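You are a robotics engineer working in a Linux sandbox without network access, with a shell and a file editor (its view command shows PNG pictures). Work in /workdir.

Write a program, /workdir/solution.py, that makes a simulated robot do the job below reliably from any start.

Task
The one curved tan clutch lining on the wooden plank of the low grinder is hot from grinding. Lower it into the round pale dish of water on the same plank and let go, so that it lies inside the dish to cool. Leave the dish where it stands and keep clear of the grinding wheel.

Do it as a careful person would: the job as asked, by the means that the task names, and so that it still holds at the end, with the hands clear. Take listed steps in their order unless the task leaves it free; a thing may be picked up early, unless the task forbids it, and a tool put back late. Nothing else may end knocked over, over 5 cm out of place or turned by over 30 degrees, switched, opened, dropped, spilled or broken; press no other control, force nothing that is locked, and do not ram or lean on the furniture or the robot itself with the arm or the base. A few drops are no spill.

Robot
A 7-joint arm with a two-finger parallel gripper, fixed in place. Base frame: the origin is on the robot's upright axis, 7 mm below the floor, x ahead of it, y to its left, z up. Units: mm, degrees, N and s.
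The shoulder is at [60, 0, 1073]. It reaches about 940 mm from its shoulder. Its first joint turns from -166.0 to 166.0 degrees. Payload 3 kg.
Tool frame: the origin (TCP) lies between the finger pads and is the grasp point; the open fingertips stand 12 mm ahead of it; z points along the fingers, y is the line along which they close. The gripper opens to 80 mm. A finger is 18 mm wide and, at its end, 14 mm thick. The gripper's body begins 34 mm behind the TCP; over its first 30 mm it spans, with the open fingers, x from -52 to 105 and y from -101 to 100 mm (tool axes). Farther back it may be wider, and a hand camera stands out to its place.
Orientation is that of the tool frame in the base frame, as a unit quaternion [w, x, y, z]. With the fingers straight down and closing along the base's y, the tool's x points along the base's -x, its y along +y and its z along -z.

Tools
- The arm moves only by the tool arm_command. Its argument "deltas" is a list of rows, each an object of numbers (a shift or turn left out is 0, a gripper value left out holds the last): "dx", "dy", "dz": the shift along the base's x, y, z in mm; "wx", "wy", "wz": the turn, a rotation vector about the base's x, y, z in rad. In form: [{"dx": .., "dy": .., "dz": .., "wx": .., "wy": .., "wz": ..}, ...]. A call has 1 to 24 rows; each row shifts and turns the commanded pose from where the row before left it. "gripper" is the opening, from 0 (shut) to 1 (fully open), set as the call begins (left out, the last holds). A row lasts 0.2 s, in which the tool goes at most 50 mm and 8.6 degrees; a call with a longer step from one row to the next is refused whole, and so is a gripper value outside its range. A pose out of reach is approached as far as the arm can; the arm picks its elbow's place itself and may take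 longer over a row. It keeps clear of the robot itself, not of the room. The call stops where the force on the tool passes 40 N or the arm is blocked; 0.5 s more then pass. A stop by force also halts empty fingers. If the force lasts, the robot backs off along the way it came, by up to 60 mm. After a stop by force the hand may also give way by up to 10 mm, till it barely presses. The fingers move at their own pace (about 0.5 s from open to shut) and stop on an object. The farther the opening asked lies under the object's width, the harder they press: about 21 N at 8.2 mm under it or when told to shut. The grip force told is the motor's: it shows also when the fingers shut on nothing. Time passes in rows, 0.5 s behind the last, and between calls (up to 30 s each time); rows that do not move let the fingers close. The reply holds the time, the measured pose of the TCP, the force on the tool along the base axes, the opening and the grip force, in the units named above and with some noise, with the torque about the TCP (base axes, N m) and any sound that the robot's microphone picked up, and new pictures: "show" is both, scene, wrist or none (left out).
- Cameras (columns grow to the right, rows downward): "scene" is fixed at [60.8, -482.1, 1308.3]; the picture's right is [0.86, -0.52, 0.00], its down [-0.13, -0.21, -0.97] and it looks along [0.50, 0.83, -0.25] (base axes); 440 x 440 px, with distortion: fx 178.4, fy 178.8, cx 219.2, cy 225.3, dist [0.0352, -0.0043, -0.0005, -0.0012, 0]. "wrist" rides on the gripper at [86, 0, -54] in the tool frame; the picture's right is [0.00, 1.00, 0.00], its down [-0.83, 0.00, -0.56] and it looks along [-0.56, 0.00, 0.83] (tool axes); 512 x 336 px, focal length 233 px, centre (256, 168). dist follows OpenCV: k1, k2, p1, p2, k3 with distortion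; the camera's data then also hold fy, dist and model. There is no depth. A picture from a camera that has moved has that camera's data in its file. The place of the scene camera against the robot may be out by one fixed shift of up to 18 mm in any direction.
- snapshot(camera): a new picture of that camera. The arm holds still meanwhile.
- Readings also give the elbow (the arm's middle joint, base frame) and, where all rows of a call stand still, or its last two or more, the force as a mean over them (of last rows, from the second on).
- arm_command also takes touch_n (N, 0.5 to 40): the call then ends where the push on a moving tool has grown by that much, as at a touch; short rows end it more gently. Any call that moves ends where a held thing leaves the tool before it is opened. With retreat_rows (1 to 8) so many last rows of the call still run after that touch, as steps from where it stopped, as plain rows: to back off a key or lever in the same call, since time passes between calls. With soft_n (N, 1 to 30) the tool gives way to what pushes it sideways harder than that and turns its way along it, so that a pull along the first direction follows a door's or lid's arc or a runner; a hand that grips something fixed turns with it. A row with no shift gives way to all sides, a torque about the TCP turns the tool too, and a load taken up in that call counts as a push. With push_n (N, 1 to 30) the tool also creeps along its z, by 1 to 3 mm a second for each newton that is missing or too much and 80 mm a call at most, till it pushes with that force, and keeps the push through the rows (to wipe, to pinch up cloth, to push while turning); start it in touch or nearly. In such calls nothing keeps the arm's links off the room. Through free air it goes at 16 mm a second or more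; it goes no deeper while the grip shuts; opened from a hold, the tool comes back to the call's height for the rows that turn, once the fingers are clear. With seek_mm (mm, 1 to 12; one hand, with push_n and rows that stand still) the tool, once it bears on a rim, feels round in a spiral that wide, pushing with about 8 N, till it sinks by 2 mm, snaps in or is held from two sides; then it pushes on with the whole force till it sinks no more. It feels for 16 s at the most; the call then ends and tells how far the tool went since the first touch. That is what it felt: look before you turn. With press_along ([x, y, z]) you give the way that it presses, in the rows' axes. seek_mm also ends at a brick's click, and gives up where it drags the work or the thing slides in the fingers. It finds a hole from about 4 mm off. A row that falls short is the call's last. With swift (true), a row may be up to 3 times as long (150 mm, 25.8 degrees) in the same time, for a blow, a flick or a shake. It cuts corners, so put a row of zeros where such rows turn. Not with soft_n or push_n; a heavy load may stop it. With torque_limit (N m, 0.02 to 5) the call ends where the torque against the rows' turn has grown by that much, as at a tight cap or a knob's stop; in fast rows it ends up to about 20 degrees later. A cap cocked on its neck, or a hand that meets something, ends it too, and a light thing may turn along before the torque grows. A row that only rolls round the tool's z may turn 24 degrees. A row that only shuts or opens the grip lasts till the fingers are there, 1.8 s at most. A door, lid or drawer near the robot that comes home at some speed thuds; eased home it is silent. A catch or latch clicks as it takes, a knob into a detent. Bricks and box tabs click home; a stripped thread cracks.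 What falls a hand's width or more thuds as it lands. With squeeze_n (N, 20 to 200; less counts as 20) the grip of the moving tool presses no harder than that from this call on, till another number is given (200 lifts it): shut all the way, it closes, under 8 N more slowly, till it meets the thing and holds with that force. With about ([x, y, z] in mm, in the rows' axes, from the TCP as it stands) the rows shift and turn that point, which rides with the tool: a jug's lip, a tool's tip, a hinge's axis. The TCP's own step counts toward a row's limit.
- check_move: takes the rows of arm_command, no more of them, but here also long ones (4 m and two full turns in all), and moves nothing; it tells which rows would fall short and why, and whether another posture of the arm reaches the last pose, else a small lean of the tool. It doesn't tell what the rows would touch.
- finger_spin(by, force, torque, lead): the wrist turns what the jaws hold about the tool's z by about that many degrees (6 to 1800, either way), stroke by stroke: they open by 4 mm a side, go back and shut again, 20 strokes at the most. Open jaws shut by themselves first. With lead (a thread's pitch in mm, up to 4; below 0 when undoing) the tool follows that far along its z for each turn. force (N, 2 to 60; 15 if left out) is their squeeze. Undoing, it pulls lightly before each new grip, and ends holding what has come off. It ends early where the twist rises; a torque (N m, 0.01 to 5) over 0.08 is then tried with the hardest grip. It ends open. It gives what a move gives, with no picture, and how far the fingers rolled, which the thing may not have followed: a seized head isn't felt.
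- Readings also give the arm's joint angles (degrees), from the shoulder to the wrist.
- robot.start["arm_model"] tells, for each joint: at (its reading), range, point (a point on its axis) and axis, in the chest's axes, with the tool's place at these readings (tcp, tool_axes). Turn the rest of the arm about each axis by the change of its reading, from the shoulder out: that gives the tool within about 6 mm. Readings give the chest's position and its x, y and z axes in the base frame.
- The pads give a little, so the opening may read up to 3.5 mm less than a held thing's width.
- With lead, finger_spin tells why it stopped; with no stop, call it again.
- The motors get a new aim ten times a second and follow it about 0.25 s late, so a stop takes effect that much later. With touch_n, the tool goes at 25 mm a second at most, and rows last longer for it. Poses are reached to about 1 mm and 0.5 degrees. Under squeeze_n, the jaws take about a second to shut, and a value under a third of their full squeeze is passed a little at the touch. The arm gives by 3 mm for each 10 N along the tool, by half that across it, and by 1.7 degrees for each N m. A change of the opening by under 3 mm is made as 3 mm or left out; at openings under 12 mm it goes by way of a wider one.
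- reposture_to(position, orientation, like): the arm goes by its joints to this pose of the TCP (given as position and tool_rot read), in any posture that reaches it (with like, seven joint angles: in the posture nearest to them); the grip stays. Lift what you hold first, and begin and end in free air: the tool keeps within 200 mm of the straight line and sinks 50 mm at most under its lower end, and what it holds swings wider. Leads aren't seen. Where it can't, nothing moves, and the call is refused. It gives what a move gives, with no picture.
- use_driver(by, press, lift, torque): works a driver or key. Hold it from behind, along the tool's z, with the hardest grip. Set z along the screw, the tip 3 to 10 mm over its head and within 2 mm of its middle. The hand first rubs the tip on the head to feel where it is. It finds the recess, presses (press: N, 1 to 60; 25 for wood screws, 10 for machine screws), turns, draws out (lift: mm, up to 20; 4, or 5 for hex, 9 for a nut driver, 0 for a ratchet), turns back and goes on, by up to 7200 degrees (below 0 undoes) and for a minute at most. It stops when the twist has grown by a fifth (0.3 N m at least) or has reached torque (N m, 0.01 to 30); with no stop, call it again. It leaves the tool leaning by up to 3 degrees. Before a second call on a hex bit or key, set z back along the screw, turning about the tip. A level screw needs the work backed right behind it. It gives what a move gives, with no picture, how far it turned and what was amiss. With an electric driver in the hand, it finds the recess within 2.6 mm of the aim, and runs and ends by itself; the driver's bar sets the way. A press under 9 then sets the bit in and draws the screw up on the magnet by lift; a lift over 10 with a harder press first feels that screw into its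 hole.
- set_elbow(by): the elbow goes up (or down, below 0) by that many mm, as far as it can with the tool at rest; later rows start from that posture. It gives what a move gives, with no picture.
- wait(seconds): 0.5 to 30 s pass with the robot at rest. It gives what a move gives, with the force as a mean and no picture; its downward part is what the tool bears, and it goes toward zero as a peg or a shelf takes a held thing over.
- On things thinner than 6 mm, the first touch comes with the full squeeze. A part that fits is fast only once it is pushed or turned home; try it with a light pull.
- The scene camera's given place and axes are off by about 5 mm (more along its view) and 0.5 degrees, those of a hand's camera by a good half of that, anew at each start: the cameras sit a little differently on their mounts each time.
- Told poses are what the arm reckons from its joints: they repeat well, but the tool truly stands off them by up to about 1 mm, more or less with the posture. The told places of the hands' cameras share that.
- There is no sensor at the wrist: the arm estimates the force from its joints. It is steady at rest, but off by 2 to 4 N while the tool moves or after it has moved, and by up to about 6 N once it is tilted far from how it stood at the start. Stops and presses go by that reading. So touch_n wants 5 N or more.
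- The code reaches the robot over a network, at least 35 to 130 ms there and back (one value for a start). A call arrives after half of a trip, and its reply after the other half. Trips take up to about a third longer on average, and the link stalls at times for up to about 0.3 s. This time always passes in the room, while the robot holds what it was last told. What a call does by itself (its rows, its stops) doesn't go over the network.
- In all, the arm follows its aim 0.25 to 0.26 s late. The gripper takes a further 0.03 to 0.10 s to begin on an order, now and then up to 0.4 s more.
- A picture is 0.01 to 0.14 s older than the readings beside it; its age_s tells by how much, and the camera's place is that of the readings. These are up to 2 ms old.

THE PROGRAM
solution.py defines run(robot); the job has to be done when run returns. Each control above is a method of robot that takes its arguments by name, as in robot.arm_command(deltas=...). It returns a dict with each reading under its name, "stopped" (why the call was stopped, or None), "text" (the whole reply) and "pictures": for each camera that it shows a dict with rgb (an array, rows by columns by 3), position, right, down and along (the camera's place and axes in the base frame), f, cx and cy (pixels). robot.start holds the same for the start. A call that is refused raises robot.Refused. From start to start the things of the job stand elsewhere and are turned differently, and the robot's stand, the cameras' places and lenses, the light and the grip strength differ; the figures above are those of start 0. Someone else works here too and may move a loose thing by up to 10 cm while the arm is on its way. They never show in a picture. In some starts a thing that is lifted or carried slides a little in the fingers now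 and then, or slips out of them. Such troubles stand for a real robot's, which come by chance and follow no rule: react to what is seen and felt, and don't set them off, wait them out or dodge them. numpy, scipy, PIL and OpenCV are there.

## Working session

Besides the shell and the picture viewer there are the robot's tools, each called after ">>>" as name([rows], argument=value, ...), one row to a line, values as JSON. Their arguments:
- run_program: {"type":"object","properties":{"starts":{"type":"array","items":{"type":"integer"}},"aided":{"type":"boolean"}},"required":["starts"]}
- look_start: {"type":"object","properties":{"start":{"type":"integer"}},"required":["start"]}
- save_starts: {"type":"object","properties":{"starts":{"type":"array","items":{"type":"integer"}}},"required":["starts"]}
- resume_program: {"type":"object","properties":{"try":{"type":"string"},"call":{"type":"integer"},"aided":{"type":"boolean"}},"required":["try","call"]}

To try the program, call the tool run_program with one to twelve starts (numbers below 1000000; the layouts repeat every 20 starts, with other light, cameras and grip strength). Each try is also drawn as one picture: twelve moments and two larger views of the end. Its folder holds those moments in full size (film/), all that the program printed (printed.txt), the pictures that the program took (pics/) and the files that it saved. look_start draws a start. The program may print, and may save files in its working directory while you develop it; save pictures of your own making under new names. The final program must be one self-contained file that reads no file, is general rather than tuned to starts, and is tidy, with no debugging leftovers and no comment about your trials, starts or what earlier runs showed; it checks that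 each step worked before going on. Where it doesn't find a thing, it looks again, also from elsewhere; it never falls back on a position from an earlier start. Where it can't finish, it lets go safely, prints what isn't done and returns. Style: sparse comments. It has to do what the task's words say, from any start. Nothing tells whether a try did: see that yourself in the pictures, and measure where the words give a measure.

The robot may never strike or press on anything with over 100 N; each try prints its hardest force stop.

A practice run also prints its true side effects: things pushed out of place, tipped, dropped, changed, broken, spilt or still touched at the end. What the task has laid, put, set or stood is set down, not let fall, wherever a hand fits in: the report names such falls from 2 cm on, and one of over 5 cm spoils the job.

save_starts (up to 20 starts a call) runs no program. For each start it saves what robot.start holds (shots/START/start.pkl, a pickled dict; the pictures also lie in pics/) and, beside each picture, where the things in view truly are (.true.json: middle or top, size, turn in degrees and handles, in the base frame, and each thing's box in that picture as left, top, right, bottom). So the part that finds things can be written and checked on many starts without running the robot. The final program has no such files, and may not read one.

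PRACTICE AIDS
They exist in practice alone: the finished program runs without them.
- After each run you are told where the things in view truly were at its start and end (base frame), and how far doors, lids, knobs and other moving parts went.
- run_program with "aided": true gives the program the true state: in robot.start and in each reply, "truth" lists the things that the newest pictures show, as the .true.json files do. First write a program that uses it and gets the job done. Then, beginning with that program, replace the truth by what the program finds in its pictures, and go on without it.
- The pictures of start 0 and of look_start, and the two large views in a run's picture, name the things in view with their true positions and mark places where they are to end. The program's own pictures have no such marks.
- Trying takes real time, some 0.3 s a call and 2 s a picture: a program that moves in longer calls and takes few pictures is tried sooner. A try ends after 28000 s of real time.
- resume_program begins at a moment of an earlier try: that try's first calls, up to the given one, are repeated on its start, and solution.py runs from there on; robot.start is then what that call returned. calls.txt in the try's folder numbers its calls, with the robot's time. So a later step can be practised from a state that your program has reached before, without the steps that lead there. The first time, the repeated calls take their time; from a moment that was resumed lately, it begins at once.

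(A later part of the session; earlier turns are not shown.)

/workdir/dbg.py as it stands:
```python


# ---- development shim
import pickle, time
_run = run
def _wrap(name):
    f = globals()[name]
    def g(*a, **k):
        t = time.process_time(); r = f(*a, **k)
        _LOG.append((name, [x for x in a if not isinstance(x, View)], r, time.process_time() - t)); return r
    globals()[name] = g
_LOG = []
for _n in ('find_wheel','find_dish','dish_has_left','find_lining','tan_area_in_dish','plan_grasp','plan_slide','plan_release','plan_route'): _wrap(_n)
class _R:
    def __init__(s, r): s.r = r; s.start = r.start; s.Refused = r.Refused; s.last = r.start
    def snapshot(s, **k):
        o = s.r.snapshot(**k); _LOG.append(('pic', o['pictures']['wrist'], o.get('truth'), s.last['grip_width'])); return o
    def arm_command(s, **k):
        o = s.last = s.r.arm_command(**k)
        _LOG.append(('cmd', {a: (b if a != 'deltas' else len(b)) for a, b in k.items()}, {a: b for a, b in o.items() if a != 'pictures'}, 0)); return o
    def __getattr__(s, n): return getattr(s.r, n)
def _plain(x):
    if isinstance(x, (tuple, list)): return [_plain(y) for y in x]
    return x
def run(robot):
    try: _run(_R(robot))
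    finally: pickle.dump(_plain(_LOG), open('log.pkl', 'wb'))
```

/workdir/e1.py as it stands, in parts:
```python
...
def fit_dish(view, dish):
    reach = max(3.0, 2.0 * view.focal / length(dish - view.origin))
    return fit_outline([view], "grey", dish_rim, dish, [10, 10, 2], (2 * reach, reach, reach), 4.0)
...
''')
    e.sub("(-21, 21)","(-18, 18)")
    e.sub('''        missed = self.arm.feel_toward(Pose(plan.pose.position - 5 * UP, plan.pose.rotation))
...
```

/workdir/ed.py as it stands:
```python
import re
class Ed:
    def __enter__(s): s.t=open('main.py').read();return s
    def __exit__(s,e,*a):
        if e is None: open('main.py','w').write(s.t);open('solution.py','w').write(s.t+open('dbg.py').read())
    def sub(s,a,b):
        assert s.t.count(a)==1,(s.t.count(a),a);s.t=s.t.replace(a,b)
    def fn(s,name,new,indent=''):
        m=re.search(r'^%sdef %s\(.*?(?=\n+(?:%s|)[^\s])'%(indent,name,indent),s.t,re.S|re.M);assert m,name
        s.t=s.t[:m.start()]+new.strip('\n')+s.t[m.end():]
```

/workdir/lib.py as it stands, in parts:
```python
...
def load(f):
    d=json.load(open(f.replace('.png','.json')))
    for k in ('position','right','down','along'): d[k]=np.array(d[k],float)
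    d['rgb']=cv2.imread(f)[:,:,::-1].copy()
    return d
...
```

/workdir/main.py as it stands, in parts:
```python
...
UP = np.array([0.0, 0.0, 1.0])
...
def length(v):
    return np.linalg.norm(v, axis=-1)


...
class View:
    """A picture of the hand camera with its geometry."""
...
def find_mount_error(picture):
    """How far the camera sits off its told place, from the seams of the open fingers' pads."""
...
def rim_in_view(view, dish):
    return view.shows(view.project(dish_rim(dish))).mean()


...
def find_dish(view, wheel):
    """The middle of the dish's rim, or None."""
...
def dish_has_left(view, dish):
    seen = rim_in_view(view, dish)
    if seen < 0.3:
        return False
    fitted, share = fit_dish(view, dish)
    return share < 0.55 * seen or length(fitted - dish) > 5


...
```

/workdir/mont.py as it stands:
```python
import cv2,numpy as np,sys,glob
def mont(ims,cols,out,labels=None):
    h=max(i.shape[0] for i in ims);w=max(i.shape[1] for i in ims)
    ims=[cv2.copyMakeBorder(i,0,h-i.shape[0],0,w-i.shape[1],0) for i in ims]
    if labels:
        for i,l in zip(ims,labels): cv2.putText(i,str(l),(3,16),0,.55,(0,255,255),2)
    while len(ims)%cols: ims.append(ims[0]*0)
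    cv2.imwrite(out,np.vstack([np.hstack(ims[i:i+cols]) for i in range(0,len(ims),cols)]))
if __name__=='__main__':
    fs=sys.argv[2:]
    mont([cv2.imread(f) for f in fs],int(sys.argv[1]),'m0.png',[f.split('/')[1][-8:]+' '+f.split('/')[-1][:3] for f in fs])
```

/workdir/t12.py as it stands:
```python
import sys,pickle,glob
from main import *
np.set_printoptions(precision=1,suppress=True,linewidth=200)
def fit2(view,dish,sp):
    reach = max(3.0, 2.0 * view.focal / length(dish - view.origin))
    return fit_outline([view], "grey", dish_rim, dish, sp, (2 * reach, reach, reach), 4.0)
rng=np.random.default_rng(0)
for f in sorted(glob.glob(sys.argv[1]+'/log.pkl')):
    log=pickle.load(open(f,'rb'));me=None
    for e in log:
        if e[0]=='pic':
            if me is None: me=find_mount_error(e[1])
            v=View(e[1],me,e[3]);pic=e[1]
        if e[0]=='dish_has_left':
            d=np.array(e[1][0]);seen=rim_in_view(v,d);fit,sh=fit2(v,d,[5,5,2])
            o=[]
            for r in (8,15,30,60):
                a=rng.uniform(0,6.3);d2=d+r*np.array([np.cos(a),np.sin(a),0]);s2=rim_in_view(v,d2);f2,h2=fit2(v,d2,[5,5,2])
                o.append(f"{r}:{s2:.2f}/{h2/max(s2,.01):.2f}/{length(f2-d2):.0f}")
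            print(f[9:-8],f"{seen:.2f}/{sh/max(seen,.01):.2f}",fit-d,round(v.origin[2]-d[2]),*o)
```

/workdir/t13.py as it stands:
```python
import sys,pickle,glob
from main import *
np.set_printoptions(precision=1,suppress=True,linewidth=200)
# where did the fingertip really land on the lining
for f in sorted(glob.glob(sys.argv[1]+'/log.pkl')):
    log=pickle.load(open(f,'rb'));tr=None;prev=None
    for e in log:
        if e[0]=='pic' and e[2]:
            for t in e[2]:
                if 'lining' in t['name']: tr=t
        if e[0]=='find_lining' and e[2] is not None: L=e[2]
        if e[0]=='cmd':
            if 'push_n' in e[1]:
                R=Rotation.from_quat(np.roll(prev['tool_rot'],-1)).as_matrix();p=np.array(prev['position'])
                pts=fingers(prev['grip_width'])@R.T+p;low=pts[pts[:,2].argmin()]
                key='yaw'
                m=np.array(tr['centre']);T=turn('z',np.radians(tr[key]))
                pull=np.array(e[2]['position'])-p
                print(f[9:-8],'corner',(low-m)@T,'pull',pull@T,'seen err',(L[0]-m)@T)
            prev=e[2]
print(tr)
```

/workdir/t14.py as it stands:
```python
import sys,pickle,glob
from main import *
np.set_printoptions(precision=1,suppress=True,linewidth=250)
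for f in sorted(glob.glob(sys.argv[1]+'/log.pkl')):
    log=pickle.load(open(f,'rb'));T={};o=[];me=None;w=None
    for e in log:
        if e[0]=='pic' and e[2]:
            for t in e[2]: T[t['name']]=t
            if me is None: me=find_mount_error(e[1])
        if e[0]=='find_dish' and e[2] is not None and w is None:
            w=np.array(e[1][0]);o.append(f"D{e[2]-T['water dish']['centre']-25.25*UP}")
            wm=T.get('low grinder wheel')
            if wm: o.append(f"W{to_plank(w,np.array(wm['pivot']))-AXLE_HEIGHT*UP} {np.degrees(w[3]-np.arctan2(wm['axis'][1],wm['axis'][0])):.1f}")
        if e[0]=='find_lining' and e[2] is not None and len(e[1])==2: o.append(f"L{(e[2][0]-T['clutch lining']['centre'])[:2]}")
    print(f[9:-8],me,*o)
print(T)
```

View /workdir/m0.png

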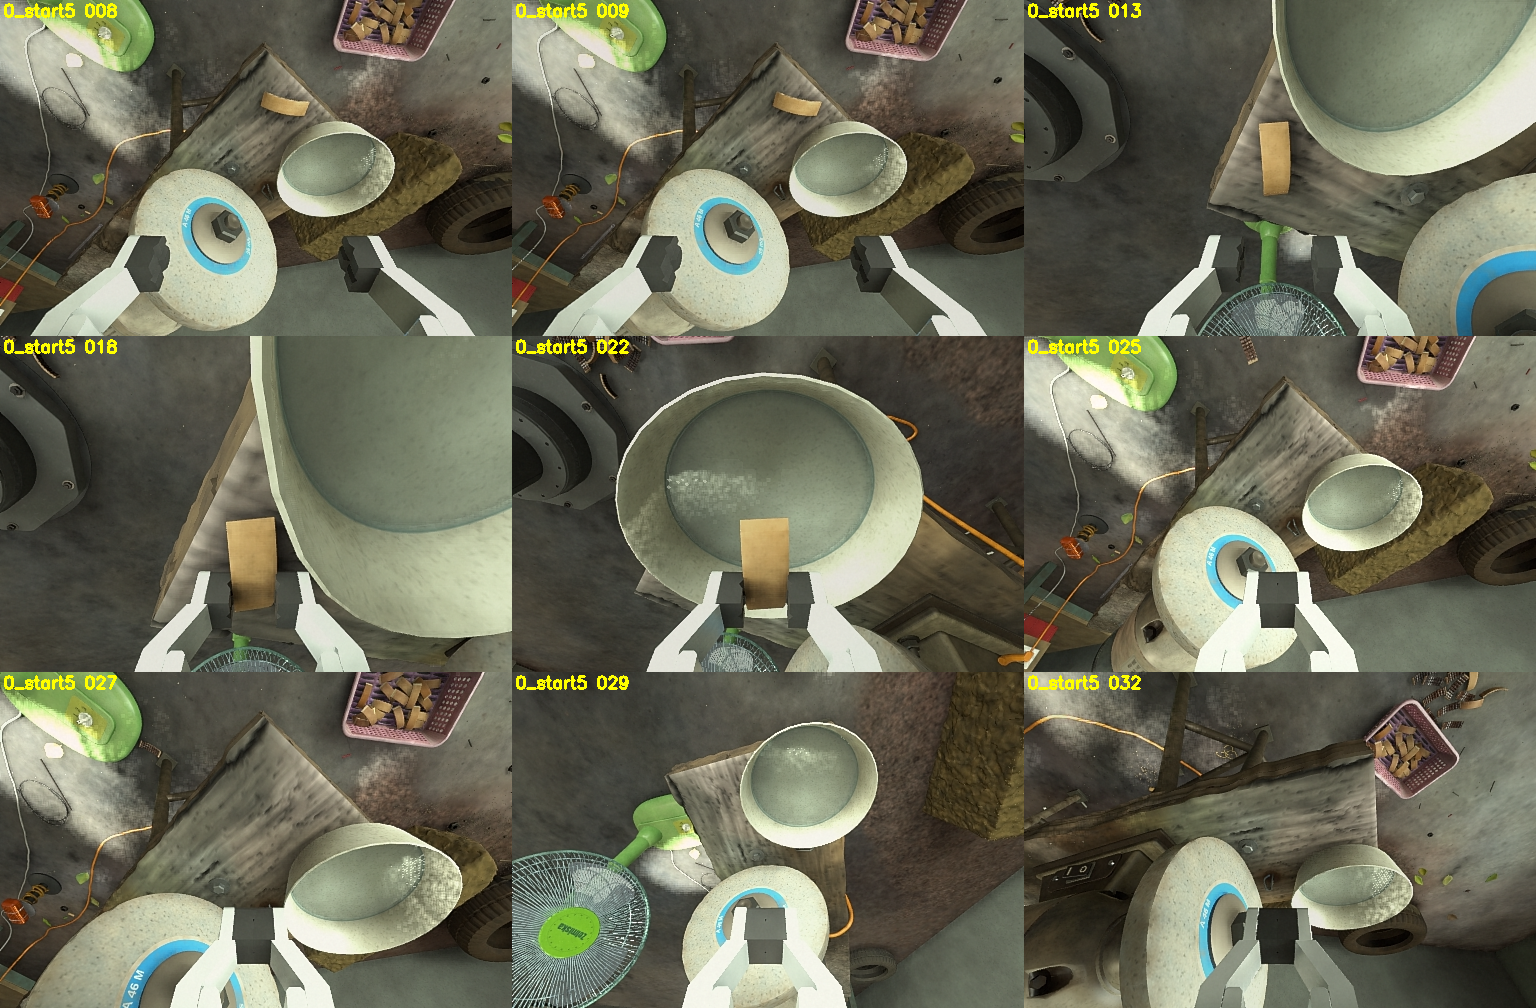

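```bash
cd /workdir && python t12.py 'runs/010*' | grep -v start10; python t14.py 'runs/010*'; python t13.py 'runs/010*'
```

```text
start11 0.37/0.88 [ 0.3  1.5 -0.6] 77 8:0.37/0.88/9 15:0.39/0.80/14 30:0.32/0.83/19 60:0.38/0.26/9
start11 0.74/1.00 [ 1.5 -0.  -0.5] 91 8:0.68/0.49/4 15:0.77/0.22/1 30:0.71/0.31/4 60:0.44/0.30/3
start13 0.36/0.97 [-1.6 -2.   0.4] 89 8:0.36/0.44/5 15:0.42/0.11/1 30:0.48/0.14/3 60:0.00/0.00/0
start13 0.80/1.00 [ 1.6 -3.1 -1.9] 88 8:0.79/1.01/5 15:0.79/0.28/5 30:0.60/0.28/4 60:0.59/0.25/1
start14 0.87/0.97 [-0.5 -0.5  0.7] 37 8:0.80/1.06/8 15:0.92/0.92/15 30:0.88/0.65/18 60:1.00/0.60/78
start14 0.88/1.00 [ 0.5 -0.3  0.4] 40 8:0.82/1.05/8 15:0.94/0.94/15 30:1.00/0.72/25 60:0.61/0.25/23
start14 1.00/0.98 [1.6 0.7 0.2] 42 8:1.00/0.99/8 15:0.92/0.53/6 30:1.00/0.63/21 60:1.00/0.27/4
start14 0.86/0.97 [ 0.9  1.2 -0.3] 47 8:0.84/0.99/8 15:0.83/1.00/13 30:0.88/0.34/10 60:0.53/0.23/12
start14 0.77/0.99 [ 2.3  0.2 -1.1] 86 8:0.71/0.52/6 15:0.81/0.25/2 30:0.62/0.21/3 60:0.54/0.27/3
start16 0.39/0.74 [0.7 1.5 0.5] 81 8:0.40/0.53/13 15:0.41/0.41/9 30:0.48/0.21/2 60:0.18/0.44/2
start16 0.79/0.89 [-0.1 -0.3  0.9] 85 8:0.82/0.46/6 15:0.66/0.31/2 30:0.57/0.29/9 60:0.64/0.24/3
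start18 0.38/1.00 [ 1.  -0.4 -0.3] 91 8:0.37/0.76/5 15:0.42/0.39/4 30:0.48/0.23/6 60:0.47/0.24/4
start18 0.79/0.99 [ 1.1 -1.7 -0.8] 94 8:0.80/0.97/9 15:0.78/0.24/3 30:0.74/0.19/3 60:0.70/0.17/3
start4 0.47/0.98 [-1.5 -1.1  0.7] 82 8:0.47/1.00/10 15:0.46/1.02/16 30:0.51/0.89/32 60:0.57/0.27/25
start4 0.72/0.97 [ 1.2 -0.3 -2.1] 90 8:0.81/0.79/8 15:0.79/0.41/7 30:0.77/0.17/2 60:0.73/0.18/2
start5 0.37/1.03 [-0.9 -2.3 -1.4] 94 8:0.37/1.03/8 15:0.31/0.21/8 30:0.46/0.29/1 60:0.42/0.11/3
start5 0.80/0.97 [ 0.1 -4.3 -2.8] 96 8:0.76/1.03/13 15:0.80/0.15/2 30:0.66/0.17/5 60:0.72/0.26/5
start54 0.81/0.96 [-1.7 -1.4  1.2] 39 8:0.87/0.88/10 15:0.80/0.61/6 30:0.69/0.66/16 60:1.00/0.51/27
start54 0.83/0.95 [-1.2 -1.9  1.3] 39 8:0.82/0.96/6 15:1.00/0.82/14 30:0.86/0.43/22 60:0.54/0.27/16
start54 0.88/0.94 [ 0.1 -1.7  1. ] 42 8:1.00/0.83/7 15:1.00/0.77/12 30:1.00/0.26/7 60:1.00/0.63/18
start54 0.61/0.98 [-0.6 -1.2  0.2] 65 8:0.58/1.04/9 15:0.56/1.08/15 30:0.74/0.40/25 60:0.44/0.25/9
start54 0.86/0.86 [0.6 0.4 0.3] 45 8:0.84/0.88/8 15:0.84/0.87/15 30:0.69/1.13/30 60:0.69/0.60/40
start54 0.71/0.94 [ 0.9  0.5 -0.7] 83 8:0.84/0.78/7 15:0.71/0.20/1 30:0.54/0.22/13 60:0.50/0.27/4
start56 0.39/0.97 [-0.4  1.   0.6] 85 8:0.43/0.49/8 15:0.37/0.24/2 30:0.26/0.04/2 60:0.12/0.00/0
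start56 0.80/1.00 [ 1.1 -0.  -0.5] 89 8:0.79/1.01/8 15:0.70/0.24/5 30:0.73/0.17/3 60:0.49/0.20/13
start6 0.74/0.93 [ 0.1  0.4 -0. ] 73 8:0.77/0.90/8 15:0.81/0.84/15 30:0.71/0.25/18 60:0.52/0.21/13
start6 0.82/0.96 [ 0.6 -1.2 -0.4] 80 8:0.69/1.10/9 15:0.79/0.30/6 30:0.77/0.26/2 60:0.72/0.18/3
start8 0.73/0.92 [ 0.9 -1.5 -0.3] 54 8:0.72/0.94/10 15:0.79/0.86/13 30:0.72/0.65/27 60:0.40/0.28/3
start8 0.83/0.87 [ 1.1 -1.1 -1.8] 79 8:0.80/0.90/8 15:0.73/0.27/3 30:0.82/0.19/3 60:0.52/0.30/4
start10 [-2.2 -2.   2.7] D[-1.3  2.3  1.5] W[13.1 -2.1 -1.6] 0.6 L[-0.6  2.5] L[-0.6  2.7] L[-0.6  2.6] L[-0.6  2.7] L[-0.6  2.5] L[-0.6  2.7] L[-0.6  2.5] L[-0.6  2.5] L[-1.   2.7] L[-0.4  2.2]
start11 [-0.3  0.  -0.6] D[ 0.5 -0.4 -0.9] W[11.6  0.9 -0.1] 0.1 L[ 1.2 -0. ] L[0.9 1.7]
start13 [-2.9 -0.9  2.4] D[1.  1.3 0.7] W[12.1 -1.6 -1.8] 0.6 L[1.6 1.8] L[ 1.4 -0.9]
start14 [ 0.8 -0.2 -7. ] D[-0.3  1.  -0.2] W[13.3 -1.  -0.8] 0.1 L[0.3 1.1] L[ 1.6 -0.4] L[0.4 0.8] L[ 2.1 -0.4] L[0.1 0.5] L[ 1.3 -1.3] L[0.7 0.1] L[-0.1 -0.5]
start16 [ 1.3 -0.9  1.8] D[ 2.3 -0.7 -1.6] W[11.6  1.6 -0.4] -0.1 L[ 0.7 -1.3] L[ 1.4 -1.1]
start18 [ 0.3 -0.2 -2.4] D[-0.5  0.9 -0.4] W[12.4 -0.7 -0.6] 0.5 L[0.5 0.8] L[ 0.8 -1. ]
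start4 [-2.7  3.3 -4.8] D[ 1.3 -0.9  1.8] W[13.3  1.2 -1.9] -0.1 L[ 1.4 -0.2] L[0.9 0.9]
start5 [ 0.4 -1.2 -4.3] D[1.1 2.6 2.1] W[10.8 -2.  -3.2] 0.5 L[2.3 2.8] L[ 0.9 -0.5]
start54 [ 2.8  1.2 -0.4] D[0.2 1.  0.1] W[12.  -1.1 -0.2] 0.1 L[0.7 0.7] L[ 2. -1.] L[1.3 0.7] L[ 3.1 -1.7] L[0.8 1.4] L[ 2.9 -1.1] L[0.9 0.6] L[ 0.6 -1.2] L[ 0.6 -0.1] L[-0.  -0.3]
start56 [ 2.4  3.3 -4.5] D[-0.9 -0.5 -1.5] W[12.3 -0.2  1.4] 0.2 L[0.7 0.4] L[1.5 0.6]
start6 [ 2.2 -1.1  3.8] D[0.9 1.7 0.5] W[11.7 -0.9 -0.5] 0.2 L[1.6 1.1] L[2.1 1.1]
start8 [ 0.3 -0.8 -0.2] D[0.1 0.6 0.4] W[10.7  1.1 -0.5] -0.1 L[1.5 1.8] L[ 1.6 -0.1]
{'clutch lining': {'name': 'clutch lining', 'centre': [718.0, 341.0, 554.0], 'size': [62.0, 20.0, 13.0], 'yaw': 5.0, 'tilt': 0, 'foot_top_z': [548.0, 560.0]}, 'water dish': {'name': 'water dish', 'centre': [729.0, 339.0, 569.0], 'size': [164.0, 160.0, 51.0], 'yaw': -50.0, 'tilt': 0, 'foot_top_z': [543.0, 594.0]}, 'low grinder wheel': {'name': 'low grinder wheel', 'centre': [983.0, 180.0, 669.0], 'moves': 'turns', 'axis': [0.98, -0.22, 0.0], 'pivot': [808.0, 219.0, 669.0], 'now': -0.0, 'shut_open': [0.0, 360.0]}, 'low grinder switch': {'name': 'low grinder switch', 'centre': [982.0, 120.0, 581.0], 'moves': 'turns', 'axis': [0.05, 0.2, 0.98], 'pivot': [983.0, 121.0, 580.0], 'now': -12.0, 'shut_open': [-12.0, 12.0]}}
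start14 corner [22.6  2.3  0.8] pull [ 70.6 -18.4  -7.5] seen err [-0.9  1.3 -6.5]
start14 corner [19.3  3.7  2.3] pull [ 65.  -20.8  -9.2] seen err [-1.3  1.8 -6.5]
start14 corner [17.4  3.2  3.6] pull [ 68.6 -30.8  -0.5] seen err [-0.1  1.8 -6.5]
start54 corner [22.1  4.2  1.7] pull [ 70.5 -19.4  -7.9] seen err [-0.9  2.1 -6.1]
start54 corner [21.9  4.3  1.8] pull [ 68.6 -19.4  -8. ] seen err [-1.1  3.3 -6.1]
start54 corner [17.1  4.3  3. ] pull [ 61.7 -22.5  -8.9] seen err [-1.4  2.8 -6.1]
start54 corner [23.8  2.7  0.7] pull [ 62.2 -44.3  -6.6] seen err [ 0.4  1.3 -6.1]
{'name': 'clutch lining', 'centre': [718.0, 341.0, 554.0], 'size': [62.0, 20.0, 13.0], 'yaw': 5.0, 'tilt': 0, 'foot_top_z': [548.0, 560.0]}
```

```bash
cd /workdir && cat > t16.py <<'E'
import sys,pickle,glob
from main import *
np.set_printoptions(precision=1,suppress=True,linewidth=250)
for f in sorted(glob.glob(sys.argv[1]+'/log.pkl')):
    log=pickle.load(open(f,'rb'));o=[];prev=None
    for e in log:
        if e[0]=='cmd': prev=e[2]
        if e[0]=='pic' and e[2] and prev and 5<prev['grip_width']<25:
            R=Rotation.from_quat(np.roll(prev['tool_rot'],-1)).as_matrix();p=np.array(prev['position'])
            for t in e[2]:
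                if 'lining' in t['name']: o.append(f"{(t['centre']-p)@R} tilt{t['tilt']} g{prev['grip_width']} F{prev['grasp_force']} |")
    print(f[5:-8],*o)
E
python t16.py 'runs/009*'; python t16.py 'runs/010*'; cat runs/010_start5/calls.txt | head -26 | cut -c1-150
```

```text
009_start0 [ 2.2 -0.2 10.6] tilt0 g19.2 F21.2 | [ 2.5 -0.6 10.1] tilt6 g19.2 F20.9 |
009_start1 [ 1.5  0.1 10.6] tilt0 g19.2 F30.5 | [ 1.5 -0.4 10.5] tilt6 g19.2 F29.6 |
009_start10
009_start12 [ 1.6 -1.1 13. ] tilt0 g18.9 F41.3 | [ 1.9 -1.1 13.4] tilt9 g18.9 F40.9 |
009_start14 [-5.5 -0.  13.2] tilt0 g18.9 F30.7 | [-5.5  0.4 14. ] tilt18 g18.9 F31.2 |
009_start15 [-7.1 -0.  11.4] tilt0 g18.5 F40.1 | [-7.7 -1.  11.3] tilt6 g18.5 F40.2 |
009_start17 [ 2.  -0.4  7.2] tilt0 g18.9 F33.3 | [2.1 0.6 7.7] tilt7 g18.9 F33.6 |
009_start19 [-0.8 -0.7 10.8] tilt0 g19.1 F25.2 | [-0.7 -0.  11.1] tilt5 g19.1 F24.7 |
009_start2 [-4.7  0.8 10.8] tilt0 g19.1 F19.9 | [-3.5 -0.  10. ] tilt11 g19.1 F20.0 |
009_start3 [ 0.7 -1.   9.9] tilt0 g19.1 F23.4 | [ 1.6 -0.2 10.6] tilt6 g19.1 F22.9 |
009_start7 [1.5 0.2 9.4] tilt0 g19.1 F28.7 | [ 2.5 -0.7  8.8] tilt6 g19.1 F28.6 |
009_start9 [ 1.2 -0.8  8.5] tilt0 g19.2 F26.0 | [ 0.9 -0.1  8.3] tilt9 g19.2 F25.9 |
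010_start10
010_start11 [ 6.6 -0.5  5.9] tilt0 g18.7 F31.9 | [6.6 0.2 6.3] tilt7 g18.7 F32.2 |
010_start13 [ 0.8  0.1 11.5] tilt2 g18.9 F44.9 | [ 0.4  0.6 10.8] tilt1 g18.9 F44.9 |
010_start14 [ 1.5 -0.3  9.6] tilt0 g18.9 F30.5 | [ 1.7 -0.1  9.9] tilt18 g18.9 F30.6 |
010_start16 [ 1.6  0.2 11.5] tilt0 g18.9 F35.2 | [ 0.6  0.  11. ] tilt6 g18.9 F35.1 |
010_start18 [ 2.3 -1.1  9.6] tilt0 g18.9 F36.9 | [ 1.7  0.1 10. ] tilt6 g18.9 F37.2 |
010_start4 [3.4 1.8 8.8] tilt0 g18.9 F41.4 | [5.3 1.  8. ] tilt2 g18.9 F40.9 |
010_start5 [ 0.7 -1.6 13.6] tilt0 g19.0 F37.9 | [ 0.8 -0.7 13.9] tilt4 g18.7 F38.0 |
010_start54 [-6.1  0.2 14. ] tilt0 g18.7 F39.1 | [-6.3  0.2 14.2] tilt18 g18.7 F38.8 |
010_start56 [ 0.6 -0.9 10.2] tilt0 g19.1 F20.1 | [ 0.7 -1.2 10.6] tilt7 g19.1 F20.2 |
010_start6 [ 6.5 -1.1  7.7] tilt1 g18.9 F22.1 | [ 6.2 -0.6  6.6] tilt2 g18.9 F21.8 |
010_start8 [5.  0.2 9.2] tilt1 g18.9 F38.9 | [ 6.4  0.4 10.3] tilt11 g18.9 F38.8 |
1 0.1 s snapshot
2 2.7 s arm_command
3 2.9 s snapshot
4 6.1 s arm_command
5 6.2 s snapshot
6 8.2 s arm_command
7 8.3 s snapshot
8 8.4 s snapshot
9 12.1 s arm_command
10 14.1 s arm_command
11 14.2 s snapshot
12 17.4 s arm_command
13 19.6 s arm_command
14 20.8 s arm_command
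15 20.9 s snapshot
16 22.6 s arm_command
17 25.5 s arm_command
18 25.6 s snapshot
19 28.7 s arm_command
20 28.8 s snapshot
21 30.4 s arm_command
22 30.5 s snapshot
23 32.9 s arm_command
24 33.0 s snapshot
25 36.0 s arm_command
26 36.1 s snapshot
```

```bash
cd /workdir && sed -i 's/e.sub("(-21, 21)","(-18, 18)")/e.sub("FULL_OPENING), (-21, 21)","FULL_OPENING), (-20, 20)")/' e1.py && python e1.py && cat > e2.py <<'E'
from ed import Ed
with Ed() as e:
    e.sub('''        awkward = [0.5, 2.0, 1.5, 0.0, 0.06] @ np.abs(options) + np.sqrt(found[2]) / 6
''','''        on_slope = np.maximum(np.abs(options[4]) - 9, 0)
        awkward = [0.5, 2.0, 1.5, 0.0, 0.06] @ np.abs(options) + np.sqrt(found[2]) / 6 + 0.5 * on_slope
''')
    e.sub("length(np.cross(fitted - dish, sight)) > 5 or length(fitted - dish) * abs(sight[2]) > 6","length(np.cross(fitted - dish, sight)) > 7")
    e.sub('''    best, best_share = None, 0.6
''','''    best, best_share = None, 0.4
''')
    e.sub("if score.max() < 0.12:","if score.max() < 0.08:")
    e.sub("if share > best_share and abs(","if share > max(best_share, 0.65 * rim_in_view(view, dish)) and abs(")
E
python e2.py; cat > t17.py <<'E'
import sys,pickle,glob
from main import *
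np.set_printoptions(precision=1,suppress=True,linewidth=250)
for f in sorted(sum([glob.glob(a+'/log.pkl') for a in sys.argv[1:]],[])):
    log=pickle.load(open(f,'rb'));me=None;o=[];T={};n=0
    w=np.array([e[1][0] for e in log if e[0]=='find_dish'][0])
    for e in log:
        if e[0]=='pic':
            if me is None: me=find_mount_error(e[1])
            v=View(e[1],me,e[3]);g=e[3]
            for t in e[2]: T[t['name']]=t
        if e[0]=='dish_has_left' and dish_has_left(v,np.array(e[1][0])): o.append('LEFT')
        if (e[0]=='dish_has_left' and 5<g<25) or (e[0]=='find_dish' and n<1):
            n+=1
            d=find_dish(v,w);o.append(None if d is None else f"{d-T['water dish']['centre']-25.25*UP} {fit_dish(v,d)[1]/rim_in_view(v,d):.2f}")
    print(f[5:-8],*o)
E
python t17.py 'runs/009*' 'runs/010*'
```

```text
009_start0 [ 0.2 -0.7  0.4] 0.94 [ 0.2 -0.6  0.4] 0.97
009_start1 [ 0.6  0.5 -0.1] 0.96 [ 1.1 -0.  -0.1] 1.00
009_start10 [-1.3  2.2  1.7] 0.97 LEFT LEFT
009_start12 [ 0.8 -0.4  1.8] 0.98 [-0.2  0.1  1.8] 1.00
009_start14 [ 0.2  1.2 -0.8] 0.97 [ 1.3  1.8 -0.8] 0.94
009_start15 [1.3 0.5 0.7] 0.96 [0.6 0.2 0.7] 1.00
009_start17 [ 0.5  1.9 -0.2] 0.91 [-0.4  0.6 -0.2] 0.94
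009_start19 [0.1 0.7 0.2] 0.94 [ 0.6 -0.6  0.2] 0.93
009_start2 [ 0.6 -1.8  0.2] 0.93 [-0.3 -1.   0.2] 0.89
009_start3 [-0.2  2.   0.3] 0.97 [ 0.7 -0.   0.3] 0.99
009_start7 [-0.4 -1.8 -0.2] 0.96 [ 0.2 -1.3 -0.2] 0.90
009_start9 [ 0.5  0.9 -0.4] 0.90 [ 1.2  0.2 -0.4] 0.93
010_start10 [-1.3  2.3  1.5] 0.96 LEFT LEFT LEFT LEFT LEFT LEFT
010_start11 [ 0.4 -0.5 -0.9] 0.98 [ 1.6 -0.3 -0.9] 0.96
010_start13 [0.9 1.3 0.7] 0.93 [ 1.1 -0.7  0.7] 1.00
010_start14 [-0.3  1.  -0.2] 0.97 [ 0.4  0.8 -0.2] 0.97
010_start16 [ 1.1 -2.3  0.3] 0.96 [ 1.2 -0.8  0.3] 0.91
010_start18 [-0.6  0.9 -0.4] 0.97 [ 0.2 -0.1 -0.4] 0.99
010_start4 [ 1.3 -0.8  1.8] 0.97 [ 0.5 -0.9  1.8] 0.98
010_start5 [1.  2.5 2.1] 0.94 [0.4 0.8 2.1] 0.97
010_start54 [0.3 1.  0.1] 0.97 [0.6 0.5 0.1] 0.94
010_start56 [-0.8 -0.5 -1.5] 0.98 [-0.2 -0.4 -1.5] 1.00
010_start6 [1.3 1.9 0.4] 0.94 [1.2 0.5 0.4] 0.96
010_start8 [0.2 0.6 0.4] 0.93 None
```

```bash
cd /workdir && python mont.py 3 $(for s in 8 13 16; do ls runs/010_start$s/pics/*wrist.png | tail -3; done)
```

```text
(no output)
```

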